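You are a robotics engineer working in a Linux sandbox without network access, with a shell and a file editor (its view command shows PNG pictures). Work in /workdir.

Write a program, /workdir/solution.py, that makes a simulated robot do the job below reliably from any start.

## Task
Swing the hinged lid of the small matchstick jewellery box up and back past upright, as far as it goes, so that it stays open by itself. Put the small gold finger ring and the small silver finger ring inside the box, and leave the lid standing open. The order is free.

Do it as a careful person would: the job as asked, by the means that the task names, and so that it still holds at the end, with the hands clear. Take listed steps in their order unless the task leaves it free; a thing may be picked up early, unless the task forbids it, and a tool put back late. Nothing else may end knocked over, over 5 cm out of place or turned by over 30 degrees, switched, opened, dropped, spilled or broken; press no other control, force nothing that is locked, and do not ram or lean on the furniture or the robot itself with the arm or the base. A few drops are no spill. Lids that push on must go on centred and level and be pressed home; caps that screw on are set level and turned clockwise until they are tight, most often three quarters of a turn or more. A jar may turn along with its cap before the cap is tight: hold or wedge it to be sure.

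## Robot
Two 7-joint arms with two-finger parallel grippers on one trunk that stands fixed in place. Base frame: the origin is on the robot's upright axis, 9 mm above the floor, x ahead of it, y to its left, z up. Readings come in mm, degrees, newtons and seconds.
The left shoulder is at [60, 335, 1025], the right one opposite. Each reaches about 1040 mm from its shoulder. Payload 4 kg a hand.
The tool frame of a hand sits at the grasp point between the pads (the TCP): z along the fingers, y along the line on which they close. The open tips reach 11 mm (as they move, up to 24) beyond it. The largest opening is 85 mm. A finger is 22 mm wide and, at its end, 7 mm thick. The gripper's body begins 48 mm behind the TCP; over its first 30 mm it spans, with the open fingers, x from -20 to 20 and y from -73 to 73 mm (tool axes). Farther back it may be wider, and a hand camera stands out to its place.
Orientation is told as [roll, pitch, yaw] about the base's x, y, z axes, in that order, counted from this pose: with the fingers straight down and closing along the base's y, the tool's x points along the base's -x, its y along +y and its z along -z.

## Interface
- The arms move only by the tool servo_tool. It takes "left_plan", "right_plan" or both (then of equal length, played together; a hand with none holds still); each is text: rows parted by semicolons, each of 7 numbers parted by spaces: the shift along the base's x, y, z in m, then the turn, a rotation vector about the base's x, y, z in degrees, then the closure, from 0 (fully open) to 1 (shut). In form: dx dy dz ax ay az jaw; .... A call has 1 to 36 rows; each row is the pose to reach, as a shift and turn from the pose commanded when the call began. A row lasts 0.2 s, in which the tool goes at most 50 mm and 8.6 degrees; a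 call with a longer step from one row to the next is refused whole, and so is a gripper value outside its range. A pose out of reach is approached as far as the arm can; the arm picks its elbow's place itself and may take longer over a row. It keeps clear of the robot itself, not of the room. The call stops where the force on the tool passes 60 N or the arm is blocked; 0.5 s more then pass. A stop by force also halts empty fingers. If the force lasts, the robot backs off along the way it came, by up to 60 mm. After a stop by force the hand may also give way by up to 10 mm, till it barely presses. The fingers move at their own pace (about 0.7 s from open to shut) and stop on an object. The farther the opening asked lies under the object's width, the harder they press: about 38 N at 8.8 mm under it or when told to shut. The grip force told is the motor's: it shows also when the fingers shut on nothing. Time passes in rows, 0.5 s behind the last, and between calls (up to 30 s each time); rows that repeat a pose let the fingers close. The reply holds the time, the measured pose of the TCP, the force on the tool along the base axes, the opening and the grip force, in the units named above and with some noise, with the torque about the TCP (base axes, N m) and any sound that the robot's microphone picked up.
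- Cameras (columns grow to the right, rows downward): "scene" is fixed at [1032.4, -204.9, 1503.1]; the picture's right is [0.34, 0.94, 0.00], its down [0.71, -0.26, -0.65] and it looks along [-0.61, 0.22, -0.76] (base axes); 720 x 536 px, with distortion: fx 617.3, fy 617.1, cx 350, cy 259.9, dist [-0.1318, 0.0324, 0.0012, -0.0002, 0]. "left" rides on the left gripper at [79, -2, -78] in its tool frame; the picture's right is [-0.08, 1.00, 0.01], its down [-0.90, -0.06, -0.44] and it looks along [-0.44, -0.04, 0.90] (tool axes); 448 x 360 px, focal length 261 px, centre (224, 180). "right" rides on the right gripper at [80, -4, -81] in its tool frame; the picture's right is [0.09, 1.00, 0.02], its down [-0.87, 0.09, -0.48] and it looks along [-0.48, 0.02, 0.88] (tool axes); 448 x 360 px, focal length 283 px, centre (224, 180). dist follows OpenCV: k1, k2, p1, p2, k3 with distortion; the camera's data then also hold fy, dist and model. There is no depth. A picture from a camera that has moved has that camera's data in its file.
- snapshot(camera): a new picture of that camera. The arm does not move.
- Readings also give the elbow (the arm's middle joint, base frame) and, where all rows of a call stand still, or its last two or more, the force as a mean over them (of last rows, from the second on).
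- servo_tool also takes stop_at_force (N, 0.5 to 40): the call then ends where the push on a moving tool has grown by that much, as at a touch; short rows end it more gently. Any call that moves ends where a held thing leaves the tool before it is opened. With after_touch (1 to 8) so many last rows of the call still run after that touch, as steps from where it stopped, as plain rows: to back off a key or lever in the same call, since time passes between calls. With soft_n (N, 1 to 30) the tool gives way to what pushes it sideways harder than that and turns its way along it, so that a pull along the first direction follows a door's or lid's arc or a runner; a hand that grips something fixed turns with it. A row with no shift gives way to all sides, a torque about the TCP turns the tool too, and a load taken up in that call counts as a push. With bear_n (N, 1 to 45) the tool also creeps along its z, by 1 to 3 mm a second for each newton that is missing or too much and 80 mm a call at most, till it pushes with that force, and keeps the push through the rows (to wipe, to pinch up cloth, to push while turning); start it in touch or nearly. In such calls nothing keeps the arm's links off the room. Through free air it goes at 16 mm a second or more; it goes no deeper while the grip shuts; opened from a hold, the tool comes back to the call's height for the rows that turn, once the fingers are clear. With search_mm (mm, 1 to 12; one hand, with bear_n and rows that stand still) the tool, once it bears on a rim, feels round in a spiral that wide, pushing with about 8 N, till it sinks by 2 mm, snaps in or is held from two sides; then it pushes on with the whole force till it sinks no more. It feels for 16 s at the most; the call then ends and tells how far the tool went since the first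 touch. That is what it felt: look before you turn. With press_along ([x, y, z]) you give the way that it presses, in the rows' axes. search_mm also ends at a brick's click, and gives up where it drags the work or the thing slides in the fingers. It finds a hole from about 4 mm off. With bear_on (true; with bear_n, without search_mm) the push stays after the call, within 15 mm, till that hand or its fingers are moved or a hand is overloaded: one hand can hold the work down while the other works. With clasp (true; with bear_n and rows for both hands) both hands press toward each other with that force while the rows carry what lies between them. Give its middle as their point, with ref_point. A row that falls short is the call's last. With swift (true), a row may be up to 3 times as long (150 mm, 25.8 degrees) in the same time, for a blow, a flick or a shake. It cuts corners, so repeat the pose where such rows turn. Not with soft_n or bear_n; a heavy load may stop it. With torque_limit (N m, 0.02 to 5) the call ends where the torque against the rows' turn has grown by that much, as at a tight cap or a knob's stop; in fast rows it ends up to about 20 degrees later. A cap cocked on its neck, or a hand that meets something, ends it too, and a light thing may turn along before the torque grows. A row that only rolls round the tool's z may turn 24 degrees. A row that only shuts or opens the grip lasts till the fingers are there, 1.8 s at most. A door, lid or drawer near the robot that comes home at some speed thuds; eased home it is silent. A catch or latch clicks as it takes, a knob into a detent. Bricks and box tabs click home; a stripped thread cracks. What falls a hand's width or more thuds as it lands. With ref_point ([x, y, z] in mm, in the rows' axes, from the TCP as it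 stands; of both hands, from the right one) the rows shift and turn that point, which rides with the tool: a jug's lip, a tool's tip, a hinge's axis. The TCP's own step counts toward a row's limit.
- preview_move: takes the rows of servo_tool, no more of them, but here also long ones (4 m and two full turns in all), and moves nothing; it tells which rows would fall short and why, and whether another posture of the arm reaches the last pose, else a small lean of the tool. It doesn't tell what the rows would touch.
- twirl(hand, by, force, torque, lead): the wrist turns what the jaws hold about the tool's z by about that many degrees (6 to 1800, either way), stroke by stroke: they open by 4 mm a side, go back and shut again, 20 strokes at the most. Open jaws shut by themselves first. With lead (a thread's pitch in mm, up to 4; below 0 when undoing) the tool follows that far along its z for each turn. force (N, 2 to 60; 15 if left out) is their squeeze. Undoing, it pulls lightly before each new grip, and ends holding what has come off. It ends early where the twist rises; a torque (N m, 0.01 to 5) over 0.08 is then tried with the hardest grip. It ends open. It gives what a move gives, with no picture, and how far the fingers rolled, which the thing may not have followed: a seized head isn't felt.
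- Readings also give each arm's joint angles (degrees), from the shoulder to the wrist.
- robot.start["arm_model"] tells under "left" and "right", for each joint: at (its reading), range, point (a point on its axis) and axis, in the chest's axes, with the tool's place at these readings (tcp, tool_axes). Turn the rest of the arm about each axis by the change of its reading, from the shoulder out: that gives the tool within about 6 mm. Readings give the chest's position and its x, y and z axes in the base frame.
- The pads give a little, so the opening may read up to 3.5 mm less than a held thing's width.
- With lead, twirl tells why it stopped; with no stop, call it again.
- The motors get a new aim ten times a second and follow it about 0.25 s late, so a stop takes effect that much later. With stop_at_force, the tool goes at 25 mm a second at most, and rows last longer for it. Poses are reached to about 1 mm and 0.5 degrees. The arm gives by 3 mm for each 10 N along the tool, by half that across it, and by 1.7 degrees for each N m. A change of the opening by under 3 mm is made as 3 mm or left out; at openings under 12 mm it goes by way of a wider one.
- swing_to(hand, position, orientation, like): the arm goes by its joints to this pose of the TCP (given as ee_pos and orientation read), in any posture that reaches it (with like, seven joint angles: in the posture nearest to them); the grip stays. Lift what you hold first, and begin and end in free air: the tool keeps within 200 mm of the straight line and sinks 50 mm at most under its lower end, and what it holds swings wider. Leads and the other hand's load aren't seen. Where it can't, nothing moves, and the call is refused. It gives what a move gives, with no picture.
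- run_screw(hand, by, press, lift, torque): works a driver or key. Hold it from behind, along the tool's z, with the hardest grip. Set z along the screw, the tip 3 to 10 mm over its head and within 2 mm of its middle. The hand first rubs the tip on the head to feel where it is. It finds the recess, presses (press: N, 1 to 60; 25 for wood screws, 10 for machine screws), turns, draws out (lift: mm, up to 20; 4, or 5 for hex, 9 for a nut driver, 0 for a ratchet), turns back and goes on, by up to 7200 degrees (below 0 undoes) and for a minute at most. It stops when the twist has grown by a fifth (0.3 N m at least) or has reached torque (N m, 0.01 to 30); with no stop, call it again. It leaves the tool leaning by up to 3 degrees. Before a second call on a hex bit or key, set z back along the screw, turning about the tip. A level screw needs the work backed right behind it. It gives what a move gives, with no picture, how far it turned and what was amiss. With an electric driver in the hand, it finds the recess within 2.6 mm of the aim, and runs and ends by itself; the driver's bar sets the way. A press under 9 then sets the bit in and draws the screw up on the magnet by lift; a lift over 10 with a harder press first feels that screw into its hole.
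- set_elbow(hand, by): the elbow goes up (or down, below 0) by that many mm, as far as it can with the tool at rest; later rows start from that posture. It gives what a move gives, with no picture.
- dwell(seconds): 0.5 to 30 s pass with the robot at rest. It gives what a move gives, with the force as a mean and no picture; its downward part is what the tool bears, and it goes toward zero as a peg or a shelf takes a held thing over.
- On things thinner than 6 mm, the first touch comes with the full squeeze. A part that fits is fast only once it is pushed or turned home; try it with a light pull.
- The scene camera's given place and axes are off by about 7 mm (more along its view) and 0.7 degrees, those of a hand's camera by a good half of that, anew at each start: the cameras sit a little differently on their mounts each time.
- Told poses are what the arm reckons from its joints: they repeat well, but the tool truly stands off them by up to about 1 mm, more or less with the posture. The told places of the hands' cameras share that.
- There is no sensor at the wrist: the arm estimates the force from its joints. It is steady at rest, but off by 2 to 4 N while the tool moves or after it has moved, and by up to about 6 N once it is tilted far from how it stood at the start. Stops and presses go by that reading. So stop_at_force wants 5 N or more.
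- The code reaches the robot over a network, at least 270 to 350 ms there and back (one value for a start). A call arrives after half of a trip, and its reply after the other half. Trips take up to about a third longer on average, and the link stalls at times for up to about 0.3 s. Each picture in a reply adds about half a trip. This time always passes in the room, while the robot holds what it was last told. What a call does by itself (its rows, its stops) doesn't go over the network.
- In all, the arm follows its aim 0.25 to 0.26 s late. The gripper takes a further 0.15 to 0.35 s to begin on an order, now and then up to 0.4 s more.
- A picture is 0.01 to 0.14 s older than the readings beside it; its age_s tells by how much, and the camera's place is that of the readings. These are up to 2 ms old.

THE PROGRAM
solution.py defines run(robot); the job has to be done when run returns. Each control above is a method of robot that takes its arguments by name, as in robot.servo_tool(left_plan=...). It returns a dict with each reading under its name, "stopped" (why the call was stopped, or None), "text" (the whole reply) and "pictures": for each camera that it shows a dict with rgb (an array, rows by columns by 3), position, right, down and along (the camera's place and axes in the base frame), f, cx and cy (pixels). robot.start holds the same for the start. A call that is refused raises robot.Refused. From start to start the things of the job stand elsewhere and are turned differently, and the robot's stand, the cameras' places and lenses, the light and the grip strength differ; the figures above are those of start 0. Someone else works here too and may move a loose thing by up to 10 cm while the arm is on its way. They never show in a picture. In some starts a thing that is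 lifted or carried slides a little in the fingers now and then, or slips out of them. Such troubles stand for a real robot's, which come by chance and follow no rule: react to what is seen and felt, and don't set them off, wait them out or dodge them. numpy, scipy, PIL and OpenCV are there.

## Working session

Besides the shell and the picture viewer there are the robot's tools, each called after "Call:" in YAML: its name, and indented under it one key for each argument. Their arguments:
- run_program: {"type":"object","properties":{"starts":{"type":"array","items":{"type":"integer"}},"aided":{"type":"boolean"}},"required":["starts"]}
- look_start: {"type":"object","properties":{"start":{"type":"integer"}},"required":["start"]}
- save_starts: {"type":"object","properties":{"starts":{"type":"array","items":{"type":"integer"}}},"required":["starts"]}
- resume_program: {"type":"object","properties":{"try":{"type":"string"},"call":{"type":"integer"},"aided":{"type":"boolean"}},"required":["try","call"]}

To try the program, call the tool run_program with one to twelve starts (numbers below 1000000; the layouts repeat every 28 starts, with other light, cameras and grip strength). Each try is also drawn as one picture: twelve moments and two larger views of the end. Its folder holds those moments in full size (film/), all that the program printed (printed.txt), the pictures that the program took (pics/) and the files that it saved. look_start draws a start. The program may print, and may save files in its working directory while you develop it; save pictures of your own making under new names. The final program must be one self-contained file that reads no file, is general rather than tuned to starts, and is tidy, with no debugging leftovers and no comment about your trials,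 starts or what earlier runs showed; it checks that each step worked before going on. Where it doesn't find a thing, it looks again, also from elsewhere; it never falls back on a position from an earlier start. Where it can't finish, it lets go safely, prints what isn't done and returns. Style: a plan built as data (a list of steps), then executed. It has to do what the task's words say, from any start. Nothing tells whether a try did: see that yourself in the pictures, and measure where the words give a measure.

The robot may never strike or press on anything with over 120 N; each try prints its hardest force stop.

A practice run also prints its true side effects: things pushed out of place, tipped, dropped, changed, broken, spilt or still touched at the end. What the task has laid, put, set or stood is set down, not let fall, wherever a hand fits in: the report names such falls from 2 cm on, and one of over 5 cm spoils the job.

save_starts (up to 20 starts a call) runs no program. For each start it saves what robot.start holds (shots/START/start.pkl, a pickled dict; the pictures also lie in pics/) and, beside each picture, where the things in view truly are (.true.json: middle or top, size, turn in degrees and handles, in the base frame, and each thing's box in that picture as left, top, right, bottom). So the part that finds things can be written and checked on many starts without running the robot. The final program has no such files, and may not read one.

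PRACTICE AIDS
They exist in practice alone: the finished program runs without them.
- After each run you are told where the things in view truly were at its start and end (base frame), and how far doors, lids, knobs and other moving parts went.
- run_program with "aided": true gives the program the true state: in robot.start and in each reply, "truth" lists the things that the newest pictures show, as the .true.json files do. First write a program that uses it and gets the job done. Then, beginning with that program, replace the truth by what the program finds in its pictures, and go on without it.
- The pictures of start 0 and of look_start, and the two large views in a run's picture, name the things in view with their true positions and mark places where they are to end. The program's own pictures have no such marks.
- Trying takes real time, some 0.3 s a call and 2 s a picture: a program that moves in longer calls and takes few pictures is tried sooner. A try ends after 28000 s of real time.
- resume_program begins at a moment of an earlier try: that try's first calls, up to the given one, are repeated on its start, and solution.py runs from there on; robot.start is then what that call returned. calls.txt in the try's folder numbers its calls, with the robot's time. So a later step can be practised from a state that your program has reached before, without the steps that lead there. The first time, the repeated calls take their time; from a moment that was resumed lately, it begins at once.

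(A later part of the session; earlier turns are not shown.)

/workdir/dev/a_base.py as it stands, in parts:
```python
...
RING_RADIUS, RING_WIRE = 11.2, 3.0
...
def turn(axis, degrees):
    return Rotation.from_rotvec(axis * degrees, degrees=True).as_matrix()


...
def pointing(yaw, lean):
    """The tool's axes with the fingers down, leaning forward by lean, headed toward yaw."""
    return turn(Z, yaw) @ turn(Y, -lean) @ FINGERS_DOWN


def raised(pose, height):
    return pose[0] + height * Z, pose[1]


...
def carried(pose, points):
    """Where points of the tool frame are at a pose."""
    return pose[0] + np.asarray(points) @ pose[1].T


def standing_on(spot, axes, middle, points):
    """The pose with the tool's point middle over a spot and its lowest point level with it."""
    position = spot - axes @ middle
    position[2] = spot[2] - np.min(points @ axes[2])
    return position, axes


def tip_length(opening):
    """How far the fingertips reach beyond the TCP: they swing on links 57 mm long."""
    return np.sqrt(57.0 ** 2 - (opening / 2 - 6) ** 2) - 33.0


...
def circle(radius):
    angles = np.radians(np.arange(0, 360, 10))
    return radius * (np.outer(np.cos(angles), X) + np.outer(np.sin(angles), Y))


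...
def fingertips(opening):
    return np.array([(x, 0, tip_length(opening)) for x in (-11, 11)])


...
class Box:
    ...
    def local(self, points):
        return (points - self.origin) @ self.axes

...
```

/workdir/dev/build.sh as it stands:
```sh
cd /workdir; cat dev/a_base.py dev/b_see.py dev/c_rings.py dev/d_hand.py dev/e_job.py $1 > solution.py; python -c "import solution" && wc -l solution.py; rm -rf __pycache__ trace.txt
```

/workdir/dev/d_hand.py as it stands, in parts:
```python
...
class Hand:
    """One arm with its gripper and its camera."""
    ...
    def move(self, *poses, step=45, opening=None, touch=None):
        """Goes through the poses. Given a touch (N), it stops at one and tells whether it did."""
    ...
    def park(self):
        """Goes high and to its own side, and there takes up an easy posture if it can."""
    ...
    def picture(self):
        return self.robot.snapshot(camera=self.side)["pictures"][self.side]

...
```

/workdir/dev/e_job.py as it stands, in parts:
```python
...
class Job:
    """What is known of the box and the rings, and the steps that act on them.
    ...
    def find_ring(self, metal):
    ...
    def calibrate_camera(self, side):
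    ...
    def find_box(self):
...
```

Call:
run_program:
  starts: [6,29,30,31,32,33,34,35,36,37,38,39]

```text
start 6: the program ran to its end; ended at 217 s after 123 calls; force stops 0; side effects: none; picture: runs/014_start6/film.png
truly, at the start (base frame, mm): jewellery box lid middle [668.0, 14.0, 809.0], turned to -0.0 degrees (shut 0.0, open 110.0); gold ring middle [735.0, 78.0, 765.0], turned -166.0 degrees; silver ring middle [612.0, -150.0, 765.0], turned 157.0 degrees; bangle middle [634.0, 313.0, 765.0], turned -89.0 degrees; matchstick jewellery box middle [670.0, 14.0, 784.0], turned -89.0 degrees; match middle [789.0, 376.0, 765.0], turned -115.0 degrees
truly, at the end (base frame, mm): jewellery box lid middle [725.0, 15.0, 842.0], turned to 110.0 degrees (shut 0.0, open 110.0); gold ring middle [670.0, 33.0, 769.0], turned 169.0 degrees; jewellery box top [672.0, 14.0, 767.0], turned -88.0 degrees; silver ring middle [671.0, -5.0, 769.0], turned 170.0 degrees; bangle middle [634.0, 313.0, 765.0], turned -89.0 degrees; matchstick jewellery box middle [672.0, 14.0, 784.0], turned -88.0 degrees
truly, parts that move: jewellery box lid turns from 0 (shut) to 110 (open) degrees: -0 at the start, -0 to 110 on the way, 110 at the end; tweezer leg turns from 0 (shut) to 4 (open) degrees: -0 at the start, -0 to -0 on the way, -0 at the end
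Done: the lid stands open and both rings lie in the box.

start 29: the program ran to its end; ended at 192 s after 107 calls; force stops 0; side effects: none; picture: runs/014_start29/film.png
truly, at the start (base frame, mm): jewellery box lid middle [675.0, 18.0, 814.0], turned to -0.0 degrees (shut 0.0, open 110.0); gold ring middle [745.0, 330.0, 770.0], turned -105.0 degrees; jewellery box top [676.0, 18.0, 772.0], turned -92.0 degrees; silver ring middle [575.0, -45.0, 770.0], turned 28.0 degrees; bangle middle [658.0, 319.0, 770.0], turned -92.0 degrees; matchstick jewellery box middle [676.0, 18.0, 789.0], turned -92.0 degrees
truly, at the end (base frame, mm): jewellery box lid middle [731.0, 17.0, 846.0], turned to 110.0 degrees (shut 0.0, open 110.0); gold ring middle [677.0, 37.0, 774.0], turned -137.0 degrees; jewellery box top [678.0, 19.0, 772.0], turned -91.0 degrees; silver ring middle [675.0, 1.0, 774.0], turned 30.0 degrees; bangle middle [658.0, 319.0, 770.0], turned -92.0 degrees; matchstick jewellery box middle [678.0, 19.0, 789.0], turned -91.0 degrees
truly, parts that move: jewellery box lid turns from 0 (shut) to 110 (open) degrees: -0 at the start, -0 to 110 on the way, 110 at the end
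Done: the lid stands open and both rings lie in the box.

start 30: the program ran to its end; ended at 182 s after 102 calls; force stops 0; side effects: none; picture: runs/014_start30/film.png
truly, at the start (base frame, mm): jewellery box lid middle [698.0, -90.0, 815.0], turned to -0.0 degrees (shut 0.0, open 110.0); gold ring middle [619.0, 226.0, 771.0], turned 17.0 degrees; jewellery box top [700.0, -90.0, 773.0], turned -97.0 degrees; silver ring middle [568.0, -368.0, 771.0], turned -141.0 degrees; bangle middle [706.0, 212.0, 771.0], turned -97.0 degrees; matchstick jewellery box middle [700.0, -90.0, 790.0], turned -97.0 degrees
truly, at the end (base frame, mm): jewellery box lid middle [754.0, -97.0, 848.0], turned to 110.0 degrees (shut 0.0, open 110.0); gold ring middle [702.0, -72.0, 775.0], turned -7.0 degrees; jewellery box top [701.0, -90.0, 773.0], turned -97.0 degrees; silver ring middle [697.0, -109.0, 775.0], turned -116.0 degrees; bangle middle [706.0, 212.0, 771.0], turned -97.0 degrees; matchstick jewellery box middle [701.0, -90.0, 790.0], turned -97.0 degrees
truly, parts that move: jewellery box lid turns from 0 (shut) to 110 (open) degrees: -0 at the start, -0 to 110 on the way, 110 at the end; tweezer leg turns from 0 (shut) to 4 (open) degrees: -0 at the start, -0 to -0 on the way, -0 at the end
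Done: the lid stands open and both rings lie in the box.

start 31: the program ran to its end; ended at 189 s after 105 calls; force stops 0; side effects: none; picture: runs/014_start31/film.png
truly, at the start (base frame, mm): jewellery box lid middle [696.0, 56.0, 806.0], turned to -0.0 degrees (shut 0.0, open 110.0); gold ring middle [738.0, 289.0, 762.0], turned 82.0 degrees; silver ring middle [671.0, -236.0, 762.0], turned -41.0 degrees; matchstick jewellery box middle [697.0, 56.0, 781.0], turned -85.0 degrees; bangle middle [644.0, 353.0, 762.0], turned -85.0 degrees
truly, at the end (base frame, mm): jewellery box lid middle [752.0, 61.0, 838.0], turned to 110.0 degrees (shut 0.0, open 110.0); gold ring middle [695.0, 74.0, 766.0], turned 61.0 degrees; jewellery box top [698.0, 55.0, 764.0], turned -84.0 degrees; silver ring middle [698.0, 37.0, 766.0], turned -15.0 degrees; bangle middle [644.0, 353.0, 762.0], turned -85.0 degrees; matchstick jewellery box middle [698.0, 55.0, 781.0], turned -84.0 degrees
truly, parts that move: jewellery box lid turns from 0 (shut) to 110 (open) degrees: -0 at the start, -0 to 110 on the way, 110 at the end; tweezer leg turns from 0 (shut) to 4 (open) degrees: -0 at the start, -0 to -0 on the way, -0 at the end
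Done: the lid stands open and both rings lie in the box.

start 32: the program ran to its end; ended at 348 s after 188 calls; force stops 0; side effects: none; picture: runs/014_start32/film.png
truly, at the start (base frame, mm): jewellery box lid middle [686.0, -46.0, 796.0], turned to -0.0 degrees (shut 0.0, open 110.0); gold ring middle [546.0, 16.0, 752.0], turned -20.0 degrees; jewellery box top [688.0, -46.0, 755.0], turned -91.0 degrees; silver ring middle [625.0, -426.0, 752.0], turned -75.0 degrees; bangle middle [663.0, 255.0, 753.0], turned -91.0 degrees; matchstick jewellery box middle [688.0, -46.0, 772.0], turned -91.0 degrees
truly, at the end (base frame, mm): jewellery box lid middle [746.0, -48.0, 829.0], turned to 110.0 degrees (shut 0.0, open 110.0); gold ring middle [692.0, -27.0, 756.0], turned -20.0 degrees; jewellery box top [693.0, -45.0, 755.0], turned -93.0 degrees; silver ring middle [677.0, -114.0, 752.0], turned 146.0 degrees; bangle middle [663.0, 255.0, 753.0], turned -91.0 degrees; matchstick jewellery box middle [693.0, -45.0, 772.0], turned -93.0 degrees
truly, parts that move: jewellery box lid turns from 0 (shut) to 110 (open) degrees: -0 at the start, -0 to 110 on the way, 110 at the end; tweezer leg turns from 0 (shut) to 4 (open) degrees: -0 at the start, -0 to -0 on the way, -0 at the end
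Setback while trying to put the silver ring in the box: the right hand stopped: stopped in row 12 (right hand): the held thing left the tool; the commanded pose is now the measured one
Setback while trying to put the silver ring in the box: the right hand stopped: stopped in row 16 (right hand): the held thing left the tool; the commanded pose is now the measured one
Setback while trying to put the silver ring in the box: no hand can get at the silver ring
Setback while trying to put the silver ring in the box: no hand can get at the silver ring
Setback while trying to put the silver ring in the box: the right hand stopped: out of reach
Setback while trying to put the silver ring in the box: no hand can get at the silver ring
Setback while trying to check the lid and the rings: the silver ring is not seen in the box
Setback while trying to check the lid and the rings: the silver ring is not seen in the box
Not done: the silver ring is not seen in the box.

start 33: the program ran to its end; ended at 214 s after 123 calls; force stops 0; side effects: none; picture: runs/014_start33/film.png
truly, at the start (base frame, mm): jewellery box lid middle [695.0, 41.0, 797.0], turned to -0.0 degrees (shut 0.0, open 110.0); gold ring middle [655.0, 257.0, 753.0], turned 171.0 degrees; silver ring middle [772.0, -85.0, 754.0], turned -89.0 degrees; bangle middle [667.0, 341.0, 754.0], turned -90.0 degrees
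truly, at the end (base frame, mm): jewellery box lid middle [752.0, 42.0, 830.0], turned to 110.0 degrees (shut 0.0, open 110.0); gold ring middle [696.0, 58.0, 757.0], turned 145.0 degrees; jewellery box top [699.0, 41.0, 756.0], turned -88.0 degrees; silver ring middle [698.0, 22.0, 758.0], turned -62.0 degrees; bangle middle [667.0, 341.0, 754.0], turned -90.0 degrees
truly, parts that move: jewellery box lid turns from 0 (shut) to 110 (open) degrees: -0 at the start, -0 to 110 on the way, 110 at the end; tweezer leg turns from 0 (shut) to 4 (open) degrees: -0 at the start, -0 to -0 on the way, -0 at the end
Done: the lid stands open and both rings lie in the box.

start 34: the program ran to its end; ended at 220 s after 123 calls; force stops 0; side effects: none; picture: runs/014_start34/film.png
truly, at the start (base frame, mm): jewellery box lid middle [668.0, 13.0, 813.0], turned to -0.0 degrees (shut 0.0, open 110.0); gold ring middle [735.0, 78.0, 769.0], turned -166.0 degrees; jewellery box top [670.0, 13.0, 771.0], turned -89.0 degrees; silver ring middle [612.0, -150.0, 769.0], turned 157.0 degrees; bangle middle [634.0, 313.0, 769.0], turned -89.0 degrees; matchstick jewellery box middle [670.0, 13.0, 788.0], turned -89.0 degrees; varnish brush middle [839.0, -225.0, 773.0], turned 24.0 degrees; paint brush middle [835.0, -283.0, 772.0], turned 11.0 degrees; match middle [789.0, 375.0, 769.0], turned -115.0 degrees
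truly, at the end (base frame, mm): jewellery box lid middle [722.0, 16.0, 846.0], turned to 110.0 degrees (shut 0.0, open 110.0); gold ring middle [665.0, 31.0, 773.0], turned 158.0 degrees; jewellery box top [669.0, 13.0, 771.0], turned -87.0 degrees; silver ring middle [668.0, -5.0, 773.0], turned -177.0 degrees; bangle middle [634.0, 313.0, 769.0], turned -89.0 degrees; matchstick jewellery box middle [669.0, 13.0, 788.0], turned -87.0 degrees
truly, parts that move: jewellery box lid turns from 0 (shut) to 110 (open) degrees: -0 at the start, -0 to 110 on the way, 110 at the end; tweezer leg turns from 0 (shut) to 4 (open) degrees: -0 at the start, -0 to -0 on the way, -0 at the end
Done: the lid stands open and both rings lie in the box.

start 35: the program ran to its end; ended at 193 s after 111 calls; force stops 1, the hardest at 60 N; side effects: none; picture: runs/014_start35/film.png
truly, at the start (base frame, mm): jewellery box lid middle [681.0, 65.0, 806.0], turned to -0.0 degrees (shut 0.0, open 110.0); gold ring middle [578.0, 183.0, 762.0], turned -41.0 degrees; silver ring middle [612.0, -296.0, 762.0], turned 48.0 degrees; bangle middle [622.0, 360.0, 762.0], turned -84.0 degrees; matchstick jewellery box middle [683.0, 65.0, 781.0], turned -84.0 degrees; match middle [757.0, 406.0, 762.0], turned -41.0 degrees; match middle [732.0, 444.0, 762.0], turned -59.0 degrees
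truly, at the end (base frame, mm): jewellery box lid middle [737.0, 70.0, 839.0], turned to 110.0 degrees (shut 0.0, open 110.0); gold ring middle [680.0, 82.0, 766.0], turned -48.0 degrees; jewellery box top [684.0, 64.0, 764.0], turned -83.0 degrees; silver ring middle [685.0, 46.0, 766.0], turned 79.0 degrees; bangle middle [622.0, 360.0, 762.0], turned -84.0 degrees; matchstick jewellery box middle [684.0, 64.0, 781.0], turned -83.0 degrees; match middle [732.0, 444.0, 762.0], turned -59.0 degrees; match middle [757.0, 406.0, 762.0], turned -41.0 degrees
truly, parts that move: jewellery box lid turns from 0 (shut) to 110 (open) degrees: -0 at the start, -0 to 110 on the way, 110 at the end
Setback while trying to put the gold ring in the box: the left hand stopped: stopped in row 1 (left hand): the force on the tool passed its limit at 60 N (the readings are from after the stop); the commanded pose is now the measured one
Done: the lid stands open and both rings lie in the box.

start 36: the program ran to its end; ended at 193 s after 104 calls; force stops 0; side effects: none; picture: runs/014_start36/film.png
truly, at the start (base frame, mm): jewellery box lid middle [694.0, 91.0, 800.0], turned to -0.0 degrees (shut 0.0, open 110.0); gold ring middle [740.0, 277.0, 756.0], turned 50.0 degrees; silver ring middle [653.0, -150.0, 757.0], turned -61.0 degrees; bangle middle [636.0, 387.0, 757.0], turned -84.0 degrees; matchstick jewellery box middle [695.0, 91.0, 776.0], turned -84.0 degrees
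truly, at the end (base frame, mm): jewellery box lid middle [751.0, 97.0, 833.0], turned to 110.0 degrees (shut 0.0, open 110.0); gold ring middle [694.0, 110.0, 760.0], turned 31.0 degrees; jewellery box top [698.0, 91.0, 759.0], turned -84.0 degrees; silver ring middle [700.0, 73.0, 761.0], turned -41.0 degrees; bangle middle [636.0, 387.0, 757.0], turned -84.0 degrees; matchstick jewellery box middle [698.0, 91.0, 776.0], turned -84.0 degrees
truly, parts that move: jewellery box lid turns from 0 (shut) to 110 (open) degrees: -0 at the start, -0 to 110 on the way, 110 at the end; tweezer leg turns from 0 (shut) to 4 (open) degrees: -0 at the start, -0 to -0 on the way, -0 at the end
Done: the lid stands open and both rings lie in the box.

start 37: the program ran to its end; ended at 197 s after 109 calls; force stops 0; side effects: none; picture: runs/014_start37/film.png
truly, at the start (base frame, mm): jewellery box lid middle [663.0, -53.0, 803.0], turned to -0.0 degrees (shut 0.0, open 110.0); gold ring middle [564.0, 129.0, 759.0], turned 70.0 degrees; silver ring middle [689.0, -427.0, 759.0], turned -79.0 degrees; bangle middle [645.0, 247.0, 759.0], turned -92.0 degrees; matchstick jewellery box middle [665.0, -54.0, 778.0], turned -92.0 degrees
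truly, at the end (base frame, mm): jewellery box lid middle [719.0, -56.0, 835.0], turned to 110.0 degrees (shut 0.0, open 110.0); gold ring middle [664.0, -36.0, 763.0], turned 70.0 degrees; jewellery box top [666.0, -54.0, 761.0], turned -93.0 degrees; silver ring middle [661.0, -72.0, 763.0], turned -39.0 degrees; bangle middle [645.0, 247.0, 759.0], turned -92.0 degrees; matchstick jewellery box middle [666.0, -54.0, 778.0], turned -93.0 degrees
truly, parts that move: jewellery box lid turns from 0 (shut) to 110 (open) degrees: -0 at the start, -0 to 110 on the way, 110 at the end; tweezer leg turns from 0 (shut) to 4 (open) degrees: -0 at the start, -0 to -0 on the way, -0 at the end
Done: the lid stands open and both rings lie in the box.

start 38: the program ran to its end; ended at 211 s after 111 calls; force stops 1, the hardest at 60 N; side effects: none; picture: runs/014_start38/film.png
truly, at the start (base frame, mm): jewellery box lid middle [700.0, 70.0, 813.0], turned to -0.0 degrees (shut 0.0, open 110.0); gold ring middle [569.0, 278.0, 769.0], turned -74.0 degrees; silver ring middle [762.0, -254.0, 769.0], turned 67.0 degrees; bangle middle [658.0, 368.0, 769.0], turned -87.0 degrees; matchstick jewellery box middle [701.0, 70.0, 788.0], turned -87.0 degrees
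truly, at the end (base frame, mm): jewellery box lid middle [758.0, 72.0, 846.0], turned to 110.0 degrees (shut 0.0, open 110.0); gold ring middle [701.0, 87.0, 773.0], turned -94.0 degrees; jewellery box top [704.0, 69.0, 771.0], turned -86.0 degrees; silver ring middle [704.0, 50.0, 773.0], turned 94.0 degrees; bangle middle [658.0, 368.0, 769.0], turned -87.0 degrees; matchstick jewellery box middle [704.0, 69.0, 788.0], turned -86.0 degrees
truly, parts that move: jewellery box lid turns from 0 (shut) to 110 (open) degrees: -0 at the start, -0 to 110 on the way, 110 at the end
Setback while trying to put the gold ring in the box: the left hand stopped: stopped in row 1 (left hand): the force on the tool passed its limit at 60 N (the readings are from after the stop); the commanded pose is now the measured one
Done: the lid stands open and both rings lie in the box.

start 39: the program ran to its end; ended at 179 s after 104 calls; force stops 0; side effects: none; picture: runs/014_start39/film.png
truly, at the start (base frame, mm): jewellery box lid middle [694.0, 64.0, 796.0], turned to -0.0 degrees (shut 0.0, open 110.0); gold ring middle [587.0, 297.0, 752.0], turned 142.0 degrees; silver ring middle [664.0, -165.0, 752.0], turned 131.0 degrees; matchstick jewellery box middle [696.0, 65.0, 771.0], turned -86.0 degrees; bangle middle [644.0, 362.0, 752.0], turned -86.0 degrees
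truly, at the end (base frame, mm): jewellery box lid middle [750.0, 69.0, 828.0], turned to 110.0 degrees (shut 0.0, open 110.0); gold ring middle [692.0, 81.0, 756.0], turned 120.0 degrees; jewellery box top [697.0, 64.0, 754.0], turned -84.0 degrees; silver ring middle [697.0, 45.0, 756.0], turned 150.0 degrees; bangle middle [644.0, 362.0, 752.0], turned -86.0 degrees; matchstick jewellery box middle [697.0, 64.0, 771.0], turned -84.0 degrees
truly, parts that move: jewellery box lid turns from 0 (shut) to 110 (open) degrees: -0 at the start, -0 to 110 on the way, 110 at the end
Done: the lid stands open and both rings lie in the box.
```

```bash
cd /workdir && for s in 35 38; do grep -B8 -A4 'the force on the tool passed' runs/014_start$s/trace.txt | cut -c1-210; echo; done; grep -B9 -A1 'held thing' runs/014_start32/trace.txt | cut -c1-210; grep -A3 "grasp 1 ('" runs/014_start32/trace.txt | tail -5 | cut -c1-200
```

```text
65 109.3 servo l [576.7 184.5 783.9] [ 0  0 14] 21.6 [ -2  52 -32  86  32  52 126] [-1.4 -0.4  3. ] grip<pick_up<move_ring<stow_ring  
66 110.8 servo l [576.4 183.9 803.5] [ 0  0 14] 21.6 [ -3  50 -33  85  31  54 127] [-1.1  1.   0. ] pick_up<move_ring<stow_ring  
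67 114.1 servo l [676.5  80.5 835.7] [ 0 -4  7] 21.6 [ 11  61 -33  53  33  70 134] [-0.9  0.8  1.2] move_ring<stow_ring  
68 snap left move_ring<stow_ring
   fit track_box 1 (683.1 65.5 760.3 yaw 6.4 lid 110.0) 0.83
69 115.8 servo l [678.2  83.  835.8] [ 0 -4  6] 21.6 [ 11  61 -33  53  33  70 135] [-0.7 -0.1  0.4] move_ring<stow_ring  
70 118.2 servo l [677.6  83.  799.8] [ 0 -4  6] 21.6 [ 11  63 -32  55  34  66 134] [-0.9  0.   0.9] move_ring<stow_ring  
71 120.3 servo l [677.7  82.6 788.9] [ 0 -4  6] 21.6 [ 10  64 -32  55  34  65 134] [-0.8  1.1  1.8] move_ring<stow_ring  
72 121.6 servo l [677.2  83.  789.1] [ 0 -4  6] 22.0 [ 10  64 -32  55  34  65 134] [-1.2  0.3  1.6] grip<move_ring<stow_ring stopped in row 1 (left hand): the force on the tool passed i 
73 123.1 servo l [677.3  83.  789.2] [ 0 -4  6] 28.8 [ 10  64 -32  55  34  65 134] [-0.9  0.3  1.7] grip<clear_hands  
74 124.3 servo l [677.3  83.  789.2] [ 0 -4  6] 28.8 [ 10  64 -32  55  34  65 134] [-1.2 -0.1  1.6] grip<clear_hands  
75 126.2 servo l [672.6  82.2 859.1] [ 0 -4  6] 28.8 [ 10  59 -34  53  32  72 135] [-1.1  0.3  0.8] withdraw<clear_hands  
76 127.6 servo l [672.4  82.2 931.3] [ 0 -4  6] 28.8 [ 12  56 -34  45  30  82 138] [-2.1  0.5 -0.1] withdraw<clear_hands  

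65 124.4 servo l [568.3 278.5 791.7] [ 0  0 24] 21.4 [-12  48 -29  91  29  48 127] [ 0.2 -1.4  2.6] grip<pick_up<move_ring<stow_ring  
66 125.9 servo l [568.7 277.4 809.9] [ 0  0 24] 21.4 [-12  47 -30  90  28  50 128] [ 1.4 -0.9 -0.4] pick_up<move_ring<stow_ring  
67 130.4 servo l [698.2  85.1 843. ] [ 0 -4  4] 21.4 [ 11  63 -33  46  32  74 141] [ 0.2 -1.9  0.9] move_ring<stow_ring  
68 snap left move_ring<stow_ring
   fit track_box 1 (703.6 69.1 767.9 yaw 3.6 lid 110.0) 0.86
69 132.1 servo l [698.4  86.4 843.8] [ 0 -4  4] 21.4 [ 11  63 -33  46  32  74 141] [-0.4 -0.7  0.4] move_ring<stow_ring  
70 134.6 servo l [699.4  87.1 808. ] [ 0 -4  4] 21.4 [ 11  65 -32  48  33  70 140] [ 0.9 -0.4  1. ] move_ring<stow_ring  
71 136.8 servo l [699.   86.9 796.3] [ 0 -4  4] 21.4 [ 11  66 -32  49  33  69 140] [ 1.1 -0.9 -0.3] move_ring<stow_ring  
72 138.3 servo l [699.1  86.6 797.3] [ 0 -4  4] 22.1 [ 11  66 -32  49  33  68 140] [ 0.2 -0.5  0.2] grip<move_ring<stow_ring stopped in row 1 (left hand): the force on the tool passed i 
73 140.0 servo l [699.2  86.2 797.7] [ 0 -4  4] 28.7 [ 11  66 -32  49  33  69 140] [ 0.1 -0.4  0.7] grip<clear_hands  
74 141.3 servo l [699.2  86.2 797.7] [ 0 -4  4] 28.7 [ 11  66 -32  49  33  69 140] [ 0.1 -0.6  0.5] grip<clear_hands  
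75 143.2 servo l [694.1  86.1 867.2] [ 0 -4  4] 28.7 [ 11  61 -33  46  31  76 142] [-0.2 -1.  -0.7] withdraw<clear_hands  
76 144.5 servo l [693.5  86.8 938.6] [ 0 -4  4] 28.7 [ 13  58 -33  37  30  86 144] [ 0.2 -1.   0. ] withdraw<clear_hands  

   rings [('silver', array([ 625.8, -425.2,  751. ]), 0.87)]
   grasp 1 ('right', array([  0. ,   0. , -39.1]), array([ 0. ,  0. , 22.9]), np.float64(260.0))
79 158.1 servo r [ 626.2 -424.9  818.5] [  0   0 -39] 34.0 [-24  52 -28  75  25  59 133] [0.6 0.8 1.1] pick_up<move_ring<stow_ring  
80 snap right pick_up<move_ring<stow_ring
   rings [('silver', array([ 624.9, -425.6,  751. ]), 0.9)]
81 161.3 servo r [ 625.1 -425.2  780.4] [  0   0 -39] 34.0 [-23  55 -26  77  27  54 132] [-0.5  0.8  1.2] feel_table<pick_up<move_ring<stow_ring  
82 164.3 servo r [ 624.8 -425.8  774. ] [  0   0 -39] 34.0 [-23  55 -26  77  27  54 132] [-0.8  0.3  3.5] feel_table<pick_up<move_ring<stow_ring stopped in row 10 (right hand): the force on the tool change 
83 165.9 servo r [ 625.  -425.4  774.8] [  0   0 -39] 22.3 [-23  55 -26  77  27  54 132] [-1.  0.  4.] grip<pick_up<move_ring<stow_ring  
84 167.4 servo r [ 625.3 -425.9  793.5] [  0   0 -39] 22.3 [-24  54 -27  76  26  56 133] [ 0.  -0.8 -1. ] pick_up<move_ring<stow_ring  
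85 170.6 servo r [ 650.4 -280.4  792.8] [  0  -2 -25] 16.1 [-10  55 -29  74  29  57 130] [-0.1 -0.3  0.8] move_ring<stow_ring stopped in row 12 (right hand): the held thing left the tool 
86 171.9 servo r [ 650.4 -280.3  792.6] [  0  -2 -25] 16.1 [-10  55 -29  74  29  56 130] [0.  0.  0.8] grip<clear_hands  
--
   rings [('silver', array([ 647. , -301.8,  751.1]), 0.9)]
   grasp 1 ('right', array([  0. ,   0. , -26.9]), array([ 0. ,  0. , 22.9]), np.float64(132.6))
96 188.8 servo r [ 647.1 -302.6  818.9] [  0   0 -27] 34.4 [-12  54 -31  71  28  62 132] [0.1 1.2 1.2] pick_up<move_ring<stow_ring  
97 snap right pick_up<move_ring<stow_ring
   rings [('silver', array([ 646.6, -302.7,  751.1]), 0.88)]
98 191.9 servo r [ 646.6 -302.9  780.1] [  0   0 -27] 34.4 [-12  57 -30  73  30  58 131] [-1.6  0.4  1.9] feel_table<pick_up<move_ring<stow_ring  
99 195.0 servo r [ 646.7 -303.3  773.9] [  0   0 -27] 34.4 [-12  58 -30  73  30  57 131] [-0.9 -0.3  2.1] feel_table<pick_up<move_ring<stow_ring stopped in row 11 (right hand): the force on the tool change 
100 196.9 servo r [ 647.2 -302.6  774.8] [  0   0 -27] 22.3 [-12  58 -30  73  30  57 131] [-1.4 -1.2  2.5] grip<pick_up<move_ring<stow_ring  
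101 198.4 servo r [ 647.  -302.8  793.6] [  0   0 -27] 22.3 [-12  56 -30  72  29  59 131] [-0.6  1.9  1. ] pick_up<move_ring<stow_ring  
102 202.3 servo r [ 681.7 -101.8  828.6] [ 0 -3 -8] 16.1 [  9  61 -33  53  32  70 136] [-0.2  0.   1.2] move_ring<stow_ring stopped in row 16 (right hand): the held thing left the tool 
103 203.6 servo r [ 681.7 -101.7  828.7] [ 0 -4 -8] 16.1 [  9  61 -33  54  32  70 136] [0.3 0.7 1.3] grip<clear_hands  
--
   grasp 1 ('right', array([  0. ,   0. , -26.9]), array([ 0. ,  0. , 22.9]), np.float64(132.6))
96 188.8 servo r [ 647.1 -302.6  818.9] [  0   0 -27] 34.4 [-12  54 -31  71  28  62 132] [0.1 1.2 1.2] pick_up<move_ring<stow_ring  
97 snap right pick_up<move_ring<stow_ring
   rings [('silver', array([ 646.6, -302.7,  751.1]), 0.88)]
```

```bash
cd /workdir && sed -n 70,74p runs/014_start35/calls.txt | cut -c1-400; sed -n 104,112p runs/014_start32/calls.txt | cut -c1-200; grep -B3 -A2 'pick_up<move_ring' runs/014_start32/trace.txt | tail -6 | cut -c1-200; cat > dev/x3.py <<'E'

def run(robot):
    print(robot.start['text'][:600])
    r = robot.servo_tool(left_plan="0 0 0 0 0 0 0.65882; 0 0 0 0 0 0 0.65882"); print(r['text'])
    robot.snapshot(camera='left')
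E
sh dev/build.sh dev/x3.py
```

```text
70 118.2 s servo_tool
71 120.3 s servo_tool
72 121.6 s servo_tool
73 123.1 s servo_tool
74 124.3 s servo_tool
104 205.3 s servo_tool
105 207.2 s servo_tool
106 208.3 s servo_tool
107 211.0 s servo_tool
108 212.1 s swing_to
109 215.0 s servo_tool
110 215.4 s snapshot
111 217.5 s servo_tool
112 218.0 s snapshot
98 191.9 servo r [ 646.6 -302.9  780.1] [  0   0 -27] 34.4 [-12  57 -30  73  30  58 131] [-1.6  0.4  1.9] feel_table<pick_up<move_ring<stow_ring  
99 195.0 servo r [ 646.7 -303.3  773.9] [  0   0 -27] 34.4 [-12  58 -30  73  30  57 131] [-0.9 -0.3  2.1] feel_table<pick_up<move_ring<stow_ring stopped in row 11 (right hand): the force on the tool c
100 196.9 servo r [ 647.2 -302.6  774.8] [  0   0 -27] 22.3 [-12  58 -30  73  30  57 131] [-1.4 -1.2  2.5] grip<pick_up<move_ring<stow_ring  
101 198.4 servo r [ 647.  -302.8  793.6] [  0   0 -27] 22.3 [-12  56 -30  72  29  59 131] [-0.6  1.9  1. ] pick_up<move_ring<stow_ring  
102 202.3 servo r [ 681.7 -101.8  828.6] [ 0 -3 -8] 16.1 [  9  61 -33  53  32  70 136] [-0.2  0.   1.2] move_ring<stow_ring stopped in row 16 (right hand): the held thing left the tool 
103 203.6 servo r [ 681.7 -101.7  828.7] [ 0 -4 -8] 16.1 [  9  61 -33  54  32  70 136] [0.3 0.7 1.3] grip<clear_hands  
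1097 solution.py
```

Call:
resume_program:
  try: "014_start35"
  call: 71

```text
start 35: the program ran to its end; ended at 122 s after 2 calls; force stops 1, the hardest at 60 N; side effects: none; picture: runs/015_start35/film.png
truly, at the start (base frame, mm): jewellery box lid middle [681.0, 65.0, 806.0], turned to -0.0 degrees (shut 0.0, open 110.0); gold ring middle [578.0, 183.0, 762.0], turned -41.0 degrees; silver ring middle [612.0, -296.0, 762.0], turned 48.0 degrees; bangle middle [622.0, 360.0, 762.0], turned -84.0 degrees; matchstick jewellery box middle [683.0, 65.0, 781.0], turned -84.0 degrees; match middle [757.0, 406.0, 762.0], turned -41.0 degrees; match middle [732.0, 444.0, 762.0], turned -59.0 degrees
truly, at the end (base frame, mm): jewellery box lid middle [737.0, 70.0, 839.0], turned to 110.0 degrees (shut 0.0, open 110.0); gold ring middle [680.0, 82.0, 766.0], turned -48.0 degrees; jewellery box top [684.0, 64.0, 764.0], turned -83.0 degrees; silver ring middle [612.0, -296.0, 762.0], turned 48.0 degrees; matchstick jewellery box middle [684.0, 64.0, 781.0], turned -83.0 degrees; card strip middle [879.0, 167.0, 761.0], its own corners [[842.0, 178.0, 761.0], [850.0, 142.0, 761.0], [916.0, 157.0, 761.0], [908.0, 193.0, 761.0]], 100% lying open; glue brush middle [867.0, -37.0, 764.0], turned 27.0 degrees; matchstick gable middle [907.0, 117.0, 762.0], turned -84.0 degrees; long matchstick panel middle [858.0, 246.0, 763.0], turned -84.0 degrees; match middle [757.0, 406.0, 762.0], turned -41.0 degrees; pencil middle [1030.0, 70.0, 764.0], turned -58.0 degrees; varnish brush middle [946.0, -148.0, 766.0], turned 8.0 degrees; match middle [792.0, 428.0, 762.0], turned 50.0 degrees; match middle [732.0, 444.0, 762.0], turned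 -59.0 degrees; match middle [840.0, 416.0, 762.0], turned -144.0 degrees; match middle [861.0, 419.0, 762.0], turned 101.0 degrees
truly, parts that move: jewellery box lid turns from 0 (shut) to 110 (open) degrees: -0 at the start, -0 to 110 on the way, 110 at the end
t: 120.3
left_ee_pos: [677.7, 82.7, 789.0]
left_orientation: [-0.1, -3.7, 6.4]
left_force: [-0.8, 1.1, 1.8]
left_torque: [-0.16, -0.22, -0.14]
left_opening: 21.6
left_gripper_force: 27.7
left_joint angles: [10.5, 64.1, -32.0, 54.9, 33.8, 65.4, 134.0]
left_elbow: [432.0, 267.8, 1212.0]
right_ee_pos: [450.2, -280.2, 1060.4]
right_orientation: [-0.2, 0.1, -15.1]
right_force: [0.2, -1.2, 0.1]
right_torque: [-0.07, 0.05, -0.05]
right_opening: 29.9
right_gripper_force: 0.1
right_joint angles: [-25.7, 16.6, -43.9, 89.2, 11.8, 79.1, 145.6]
right_elbow: [162.0, -386.9, 1429.0]
left joints allow a turn 
t: 121.6
left_ee_pos: [677.2, 83.0, 789.0]
left_orientation: [-0.2, -3.8, 6.4]
left_force: [-1.2, 0.3, 1.6]
left_mean force: [-1.11, 1.41, 3.36]
left_torque: [0.02, -0.13, -0.18]
left_opening: 22.0
left_gripper_force: 0.0
left_joint angles: [10.4, 63.9, -32.1, 55.3, 33.7, 65.1, 134.0]
left_elbow: [431.0, 269.0, 1213.1]
right_ee_pos: [450.2, -280.2, 1060.4]
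right_orientation: [-0.2, 0.1, -15.1]
right_force: [-0.1, -0.1, 0.0]
right_mean force: [0.23, -1.17, 0.08]
right_torque: [-0.21, -0.02, -0.03]
right_opening: 29.9
right_gripper_force: 0.1
right_joint angles: [-25.7, 16.7, -43.9, 89.2, 11.8, 79.1, 145.6]
right_elbow: [162.0, -386.9, 1429.0]
left joints allow a turn about the tool's z of: [50.0, -350.0]
chest position: [0.0, -0.1, 1024.9]
chest axes: [[1.0, 0.0, 0.0], [0.0, 1.0, 0.0], [0.0, 0.0, 1.0]]
stops so far: 1, the hardest at 60 N
stopped in row 1 (left hand): the force on the tool passed its limit at 60 N (the readings are from after the stop); the commanded pose is now the measured one
```

```bash
cd /workdir && cat > dev/x3.py <<'E'

def run(robot):
    import pickle
    st = robot.start
    if 'arm_model' not in st: st['arm_model'] = {s: dict(point=[[0,0,0],[59.7,335*g,0],[0,0,0],[59.7,335*g,420.8],[0,0,0],[59.7,335*g,735.2]], tcp=[59.7,335*g,735.2+309.5]) for s, g in (('left',1),('right',-1))}
    h = Hand(robot, 'left'); h.asked_opening = 17
    def safe(*a, **k):
        try: h.move(*a, **k); return '.'
        except Setback as e: return 'F' + str(e).split('limit at ')[1][:3] if 'limit at' in str(e) else 'L'
    p = carried(h.pose, [0, 0, 23]); p[2] = 764.3
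    G = standing_on(p, pointing(6, 0), [0, 0, 23], fingertips(29))
    h.move(raised(G, 6)); print('first', safe(raised(G, 2), step=2), safe(h.aim, h.aim, opening=29))
    for lean, hs in [(4, (0.5, 0.5, 0, 1, -1.5, -1.5, 2, 2)), (0, (0.5, 0.5, 0, 1, -1.5, 2)), (12, (0.5, 0, 1, -1.5, 2))]:
        out = []
        for z in hs:
            safe(raised(G, 3), raised(G, 3), opening=29); h.move(raised(G, -5), step=1, touch=6); t = h.pose[0][2] - G[0][2]
            a = safe(h.aim, h.aim, opening=17); b = safe(raised(G, 6))
            rim = (p + circle(RING_RADIUS) - G[0]) @ G[1]
            P = standing_on(p, pointing(6, lean), rim.mean(0), np.vstack([rim, fingertips(29)]))
            b += safe(raised(P, 6)); h.move(raised(P, z), step=2, touch=6); o = h.opening; zz = h.pose[0][2] - P[0][2]
            out.append(f'{z}: t{t:.1f} z{zz:.1f} {o} ' + a + b + safe(h.aim, h.aim, opening=29))
        print(lean, ' | '.join(out))
    safe(raised(G, 3), raised(G, 3), opening=29); h.move(raised(G, 80))
E
sh dev/build.sh dev/x3.py
```

```text
1115 solution.py
```

Call:
resume_program:
  try: "014_start35"
  call: 71

```text
start 35: the program crashed; ended at 216 s after 61 calls; force stops 0; side effects: casket is still touched; picture: runs/016_start35/film.png
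truly, at the start (base frame, mm): jewellery box lid middle [681.0, 65.0, 806.0], turned to -0.0 degrees (shut 0.0, open 110.0); gold ring middle [578.0, 183.0, 762.0], turned -41.0 degrees; silver ring middle [612.0, -296.0, 762.0], turned 48.0 degrees; bangle middle [622.0, 360.0, 762.0], turned -84.0 degrees; matchstick jewellery box middle [683.0, 65.0, 781.0], turned -84.0 degrees; match middle [757.0, 406.0, 762.0], turned -41.0 degrees; match middle [732.0, 444.0, 762.0], turned -59.0 degrees
truly, at the end (base frame, mm): jewellery box lid middle [736.0, 67.0, 838.0], turned to 110.0 degrees (shut 0.0, open 110.0); gold ring middle [681.0, 82.0, 766.0], turned -66.0 degrees; jewellery box top [683.0, 63.0, 764.0], turned -86.0 degrees; silver ring middle [612.0, -296.0, 762.0], turned 48.0 degrees; matchstick jewellery box middle [683.0, 63.0, 781.0], turned -86.0 degrees; card strip middle [879.0, 167.0, 761.0], its own corners [[842.0, 178.0, 761.0], [850.0, 142.0, 761.0], [916.0, 157.0, 761.0], [908.0, 193.0, 761.0]], 100% lying open; glue brush middle [867.0, -37.0, 764.0], turned 27.0 degrees; matchstick gable middle [907.0, 117.0, 762.0], turned -84.0 degrees; long matchstick panel middle [858.0, 246.0, 763.0], turned -84.0 degrees; bangle middle [622.0, 360.0, 762.0], turned -84.0 degrees; match middle [757.0, 406.0, 762.0], turned -41.0 degrees; pencil middle [1030.0, 70.0, 764.0], turned -58.0 degrees; varnish brush middle [946.0, -148.0, 766.0], turned 8.0 degrees; match middle [792.0, 428.0, 762.0], turned 50.0 degrees; match middle [732.0, 444.0, 762.0], turned -59.0 degrees; match middle [840.0, 416.0, 762.0], turned -144.0 degrees
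truly, parts that move: jewellery box lid turns from 0 (shut) to 110 (open) degrees: -0 at the start, -0 to 110 on the way, 110 at the end
first . .
4 0.5: t-0.2 z0.5 21.6 .... | 0.5: t0.0 z2.6 17.2 .L.. | 0: t-0.2 z0.1 21.6 .... | 1: t-0.2 z1.0 20.9 .... | -1.5: t-0.2 z0.2 20.9 .... | -1.5: t-0.3 z0.2 20.9 .... | 2: t-0.1 z1.8 20.9 .... | 2: t-0.3 z2.0 20.9 ....
Traceback (most recent call last):
  File "solution.py", line 1108, in run
    safe(raised(G, 3), raised(G, 3), opening=29); h.move(raised(G, -5), step=1, touch=6); t = h.pose[0][2] - G[0][2]
                                                  ~~~~~~^^^^^^^^^^^^^^^^^^^^^^^^^^^^^^^^
  File "solution.py", line 624, in move
    raise Setback(f"the {self.side} hand stopped: {reply['stopped'] or 'out of reach'}")
<run_path>.Setback: the left hand stopped: out of reach
```

```bash
cd /workdir && cat > solution.py <<'E'
def run(robot):
    def go(z, o):
        r = robot.servo_tool(left_plan=f"0 0 {z/1000} 0 0 0 {1-o/85}; 0 0 {z/1000} 0 0 0 {1-o/85}"); print(z, o, r['t'], r['left_ee_pos'], r['left_opening'], r['left_gripper_force'], r.get('left_mean force'), r['stopped'])
    go(0, 17); go(0, 20.5); go(0, 29)
E
```

```text
(no output)
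```

Call:
resume_program:
  try: "014_start35"
  call: 71

```text
start 35: the program ran to its end; ended at 125 s after 3 calls; force stops 0; side effects: none; picture: runs/017_start35/film.png
truly, at the start (base frame, mm): jewellery box lid middle [681.0, 65.0, 806.0], turned to -0.0 degrees (shut 0.0, open 110.0); gold ring middle [578.0, 183.0, 762.0], turned -41.0 degrees; silver ring middle [612.0, -296.0, 762.0], turned 48.0 degrees; bangle middle [622.0, 360.0, 762.0], turned -84.0 degrees; matchstick jewellery box middle [683.0, 65.0, 781.0], turned -84.0 degrees; match middle [757.0, 406.0, 762.0], turned -41.0 degrees; match middle [732.0, 444.0, 762.0], turned -59.0 degrees
truly, at the end (base frame, mm): jewellery box lid middle [738.0, 70.0, 839.0], turned to 110.0 degrees (shut 0.0, open 110.0); gold ring middle [681.0, 81.0, 766.0], turned -49.0 degrees; jewellery box top [684.0, 64.0, 764.0], turned -83.0 degrees; silver ring middle [612.0, -296.0, 762.0], turned 48.0 degrees; matchstick jewellery box middle [684.0, 64.0, 781.0], turned -83.0 degrees; card strip middle [879.0, 167.0, 761.0], its own corners [[842.0, 178.0, 761.0], [850.0, 142.0, 761.0], [916.0, 157.0, 761.0], [908.0, 193.0, 761.0]], 100% lying open; glue brush middle [867.0, -37.0, 764.0], turned 27.0 degrees; matchstick gable middle [907.0, 117.0, 762.0], turned -84.0 degrees; long matchstick panel middle [858.0, 246.0, 763.0], turned -84.0 degrees; match middle [757.0, 406.0, 762.0], turned -41.0 degrees; pencil middle [1030.0, 70.0, 764.0], turned -58.0 degrees; varnish brush middle [946.0, -148.0, 766.0], turned 8.0 degrees; match middle [792.0, 428.0, 762.0], turned 50.0 degrees; match middle [732.0, 444.0, 762.0], turned -59.0 degrees; match middle [840.0, 416.0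, 762.0], turned -144.0 degrees; match middle [861.0, 419.0, 762.0], turned 101.0 degrees
truly, parts that move: jewellery box lid turns from 0 (shut) to 110 (open) degrees: -0 at the start, -0 to 110 on the way, 110 at the end
0 17 121.5 [677.6, 82.7, 788.9] 21.6 27.2 [-0.75, 1.28, 1.76] None
0 20.5 123.3 [677.6, 82.8, 790.2] 20.5 0.8 [-0.74, 1.18, 2.18] None
0 29 124.9 [677.7, 82.9, 788.8] 28.4 0.1 [-0.82, 1.16, 1.64] None
```

```bash
cd /workdir && cat > dev/x4.py <<'E'

def run(robot):
    print('arm_model' in robot.start)
    job = Job(robot); job.calibrate_camera('right'); job.find_box(); h = job.hands['right']
    ring = job.find_ring('silver'); print(job.box.local(ring.position))
    for off, press, lean, roll in [(9, 0, 0, 0), (9, 3, 0, 0), (0, 0, 0, 0), (11, 1, 25, 0), (11, 1, 25, 20), (11, 1, 40, 0)]:
        R = pointing(job.box.yaw - 90, -lean) @ turn(X, roll)
        tips = np.array([(x, y, tip_length(0)) for x in (-11, 11) for y in (-6, 6)])
        G = standing_on(ring.position, R, [off if lean == 0 else -off, 5 * np.sign(roll), tip_length(0)], tips)
        h.move(raised(G, 145), raised(G, 45), opening=0.01); h.move(raised(G, 8), step=5, touch=8)
        t = h.move(raised(G, -10), step=1, touch=6); z = h.pose[0][2] - G[0][2]
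        P = raised(h.aim, -press)
        try: h.move(P, (P[0] + job.box.axes @ [0, -30, 0], R), step=8)
        except Setback as e: print(e)
        h.picture()
        h.move(raised(h.aim, 145))
        ring = job.find_ring('silver'); print((off, press, lean, roll), t, round(z, 1), job.box.local(ring.position).round(1))
    h.park()
E
sh dev/build.sh dev/x4.py
```

```text
1110 solution.py
```

Call:
resume_program:
  try: "014_start32"
  call: 108

```text
start 32: the program crashed; ended at 318 s after 53 calls; force stops 0; side effects: casket was pushed out of place; picture: runs/018_start32/film.png
truly, at the start (base frame, mm): jewellery box lid middle [686.0, -46.0, 796.0], turned to -0.0 degrees (shut 0.0, open 110.0); gold ring middle [546.0, 16.0, 752.0], turned -20.0 degrees; jewellery box top [688.0, -46.0, 755.0], turned -91.0 degrees; silver ring middle [625.0, -426.0, 752.0], turned -75.0 degrees; bangle middle [663.0, 255.0, 753.0], turned -91.0 degrees; matchstick jewellery box middle [688.0, -46.0, 772.0], turned -91.0 degrees
truly, at the end (base frame, mm): jewellery box lid middle [754.0, -126.0, 829.0], turned to 110.0 degrees (shut 0.0, open 110.0); gold ring middle [697.0, -109.0, 756.0], turned -14.0 degrees; jewellery box top [700.0, -129.0, 755.0], turned -87.0 degrees; silver ring middle [694.0, -151.0, 756.0], turned -70.0 degrees; matchstick jewellery box middle [700.0, -129.0, 772.0], turned -87.0 degrees; glue brush middle [907.0, -175.0, 755.0], turned 1.0 degrees; matchstick gable middle [917.0, -21.0, 752.0], turned -91.0 degrees; card strip middle [895.0, 32.0, 751.0], its own corners [[860.0, 48.0, 751.0], [863.0, 11.0, 751.0], [931.0, 17.0, 751.0], [927.0, 54.0, 751.0]], 100% lying open; varnish brush middle [891.0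, -294.0, 757.0], turned -5.0 degrees; paint brush middle [860.0, -370.0, 756.0], turned -19.0 degrees; long matchstick panel middle [884.0, 113.0, 754.0], turned -91.0 degrees; bangle middle [663.0, 255.0, 753.0], turned -91.0 degrees; pencil middle [1039.0, -75.0, 755.0], turned -62.0 degrees; match middle [851.0, 256.0, 752.0], turned -43.0 degrees
truly, parts that move: jewellery box lid turns from 0 (shut) to 110 (open) degrees: -0 at the start, -0 to 110 on the way, 110 at the end
True
[ -1.52826818 -16.61070756   0.        ]
(9, 0, 0, 0) True 6.8 [ -2.1 -18.1   0. ]
(9, 3, 0, 0) True 6.2 [ -3.1 -18.3   0. ]
(0, 0, 0, 0) True 6.3 [ -4.3 -23.    0. ]
(11, 1, 25, 0) True 2.7 [ -4.5 -22.    0. ]
Traceback (most recent call last):
  File "solution.py", line 1102, in run
    h.move(raised(G, 145), raised(G, 45), opening=0.01); h.move(raised(G, 8), step=5, touch=8)
    ~~~~~~^^^^^^^^^^^^^^^^^^^^^^^^^^^^^^^^^^^^^^^^^^^^^
  File "solution.py", line 624, in move
    raise Setback(f"the {self.side} hand stopped: {reply['stopped'] or 'out of reach'}")
<run_path>.Setback: the right hand stopped: out of reach
```

```bash
cd /workdir && cat > dev/x4.py <<'E'

def run(robot):
    job = Job(robot); job.hands['right'].park(); job.calibrate_camera('left'); job.find_box(); h = job.hands['left']
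    ring = job.find_ring('gold'); sg = 1
    for off, press, lean, roll, d in [(9, 0, 0, 0, (30, 0)), (9, 3, 0, 0, (-30, 0)), (13, 0, 0, 0, (30, 0)), (0, 0, 0, 0, (0, -30)), (11, 0, 25, 0, (30, 0)), (11, 0, 25, 0, (-30, 0)), (11, 0, 25, 0, (0, 30)), (11, 0, 25, 20, (0, -30)), (11, 0, 25, 20, (30, 0)), (11, 0, 45, 0, (-30, 0)), (11, 0, 45, 0, (0, 30)), (11, 0, 10, 0, (-30, 0)), (0, 0, 0, 30, (0, -30))]:
        R = pointing(0, lean) @ turn(X, roll)
        tips = np.array([(x, y, tip_length(0)) for x in (-11, 11) for y in (-6, 6)])
        G = standing_on(ring.position, R, [off, 5 * np.sign(roll), tip_length(0)], tips)
        h.move(raised(G, 145), raised(G, 45), opening=0.01); h.move(raised(G, 8), step=5, touch=8)
        t = h.move(raised(G, -10), step=1, touch=6); z = h.pose[0][2] - G[0][2]
        P = raised(h.aim, -press)
        try: h.move(P, (P[0] + [*d, 0], R), step=8)
        except Setback as e: print(e)
        h.picture()
        h.move(raised(h.aim, 145)); p = ring.position
        ring = job.find_ring('gold'); print((off, press, lean, roll), d, t, round(z, 1), (ring.position - p).round(1))
    h.park()
E
sh dev/build.sh dev/x4.py
```

```text
1109 solution.py
```

Call:
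run_program:
  starts: [39,9]
  aided: true

```text
start 39: the program ran to its end; ended at 229 s after 126 calls; force stops 0; side effects: none; picture: runs/019_start39/film.png
truly, at the start (base frame, mm): jewellery box lid middle [694.0, 64.0, 796.0], turned to -0.0 degrees (shut 0.0, open 110.0); gold ring middle [587.0, 297.0, 752.0], turned 142.0 degrees; silver ring middle [664.0, -165.0, 752.0], turned 131.0 degrees; matchstick jewellery box middle [696.0, 65.0, 771.0], turned -86.0 degrees; bangle middle [644.0, 362.0, 752.0], turned -86.0 degrees
truly, at the end (base frame, mm): jewellery box lid middle [694.0, 64.0, 796.0], turned to -0.0 degrees (shut 0.0, open 110.0); gold ring middle [540.0, 320.0, 752.0], turned 131.0 degrees; silver ring middle [664.0, -165.0, 752.0], turned 131.0 degrees; bangle middle [644.0, 362.0, 752.0], turned -86.0 degrees; matchstick jewellery box middle [696.0, 65.0, 771.0], turned -86.0 degrees
truly, parts that move: jewellery box lid turns from 0 (shut) to 110 (open) degrees: -0 at the start, -0 to -0 on the way, -0 at the end
(9, 0, 0, 0) (30, 0) True 1.3 [-0.4 -0.4  0. ]
(9, 3, 0, 0) (-30, 0) True 1.3 [-23.4  -0.4   0. ]
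(13, 0, 0, 0) (30, 0) True 1.1 [-0.4  0.6  0. ]
(0, 0, 0, 0) (0, -30) True 1.2 [-0.4 -1.4  0. ]
(11, 0, 25, 0) (30, 0) True -1.6 [25.6 -0.4  0. ]
(11, 0, 25, 0) (-30, 0) True -1.6 [-25.4  -0.4   0. ]
(11, 0, 25, 0) (0, 30) True -1.5 [ 1.6 27.6  0. ]
(11, 0, 25, 20) (0, -30) True -1.8 [  0.6 -26.4   0. ]
(11, 0, 25, 20) (30, 0) True -2.1 [24.6 -1.4  0. ]
(11, 0, 45, 0) (-30, 0) True -1.9 [-24.4  -1.4   0. ]
(11, 0, 45, 0) (0, 30) True -1.7 [-0.4 28.6  0. ]
(11, 0, 10, 0) (-30, 0) True -0.2 [-24.4  -1.4   0. ]
(0, 0, 0, 30) (0, -30) True 0.5 [-0.4 -0.4  0. ]

start 9: the program ran to its end; ended at 227 s after 126 calls; force stops 0; side effects: none; picture: runs/019_start9/film.png
truly, at the start (base frame, mm): jewellery box lid middle [663.0, -53.0, 800.0], turned to -0.0 degrees (shut 0.0, open 110.0); gold ring middle [564.0, 129.0, 756.0], turned 70.0 degrees; silver ring middle [689.0, -427.0, 757.0], turned -79.0 degrees; bangle middle [645.0, 247.0, 757.0], turned -92.0 degrees; matchstick jewellery box middle [665.0, -54.0, 776.0], turned -92.0 degrees
truly, at the end (base frame, mm): jewellery box lid middle [663.0, -53.0, 800.0], turned to -0.0 degrees (shut 0.0, open 110.0); gold ring middle [518.0, 154.0, 756.0], turned 61.0 degrees; silver ring middle [689.0, -427.0, 757.0], turned -79.0 degrees; bangle middle [645.0, 247.0, 757.0], turned -92.0 degrees; matchstick jewellery box middle [665.0, -54.0, 776.0], turned -92.0 degrees
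truly, parts that move: jewellery box lid turns from 0 (shut) to 110 (open) degrees: -0 at the start, -0 to -0 on the way, -0 at the end; tweezer leg turns from 0 (shut) to 4 (open) degrees: -0 at the start, -0 to -0 on the way, -0 at the end
(9, 0, 0, 0) (30, 0) True 7.9 [0.6 0.6 0. ]
(9, 3, 0, 0) (-30, 0) True 7.7 [-22.4  -1.4   0. ]
(13, 0, 0, 0) (30, 0) True 7.6 [0.6 0.6 0. ]
(0, 0, 0, 0) (0, -30) True 7.9 [-0.4 -0.4  0. ]
(11, 0, 25, 0) (30, 0) True 4.8 [25.6 -0.4  0. ]
(11, 0, 25, 0) (-30, 0) True 5.0 [-27.4  -0.4   0. ]
(11, 0, 25, 0) (0, 30) True 4.9 [ 1.6 28.6  0. ]
(11, 0, 25, 20) (0, -30) True 4.2 [ -0.4 -28.4   0. ]
(11, 0, 25, 20) (30, 0) True 4.9 [25.6  0.6  0. ]
(11, 0, 45, 0) (-30, 0) True 4.6 [-27.4  -0.4   0. ]
(11, 0, 45, 0) (0, 30) True 4.7 [ 0.6 29.6  0. ]
(11, 0, 10, 0) (-30, 0) True 6.9 [-23.4  -0.4   0. ]
(0, 0, 0, 30) (0, -30) True 7.2 [ 0.6 -3.4  0. ]
```

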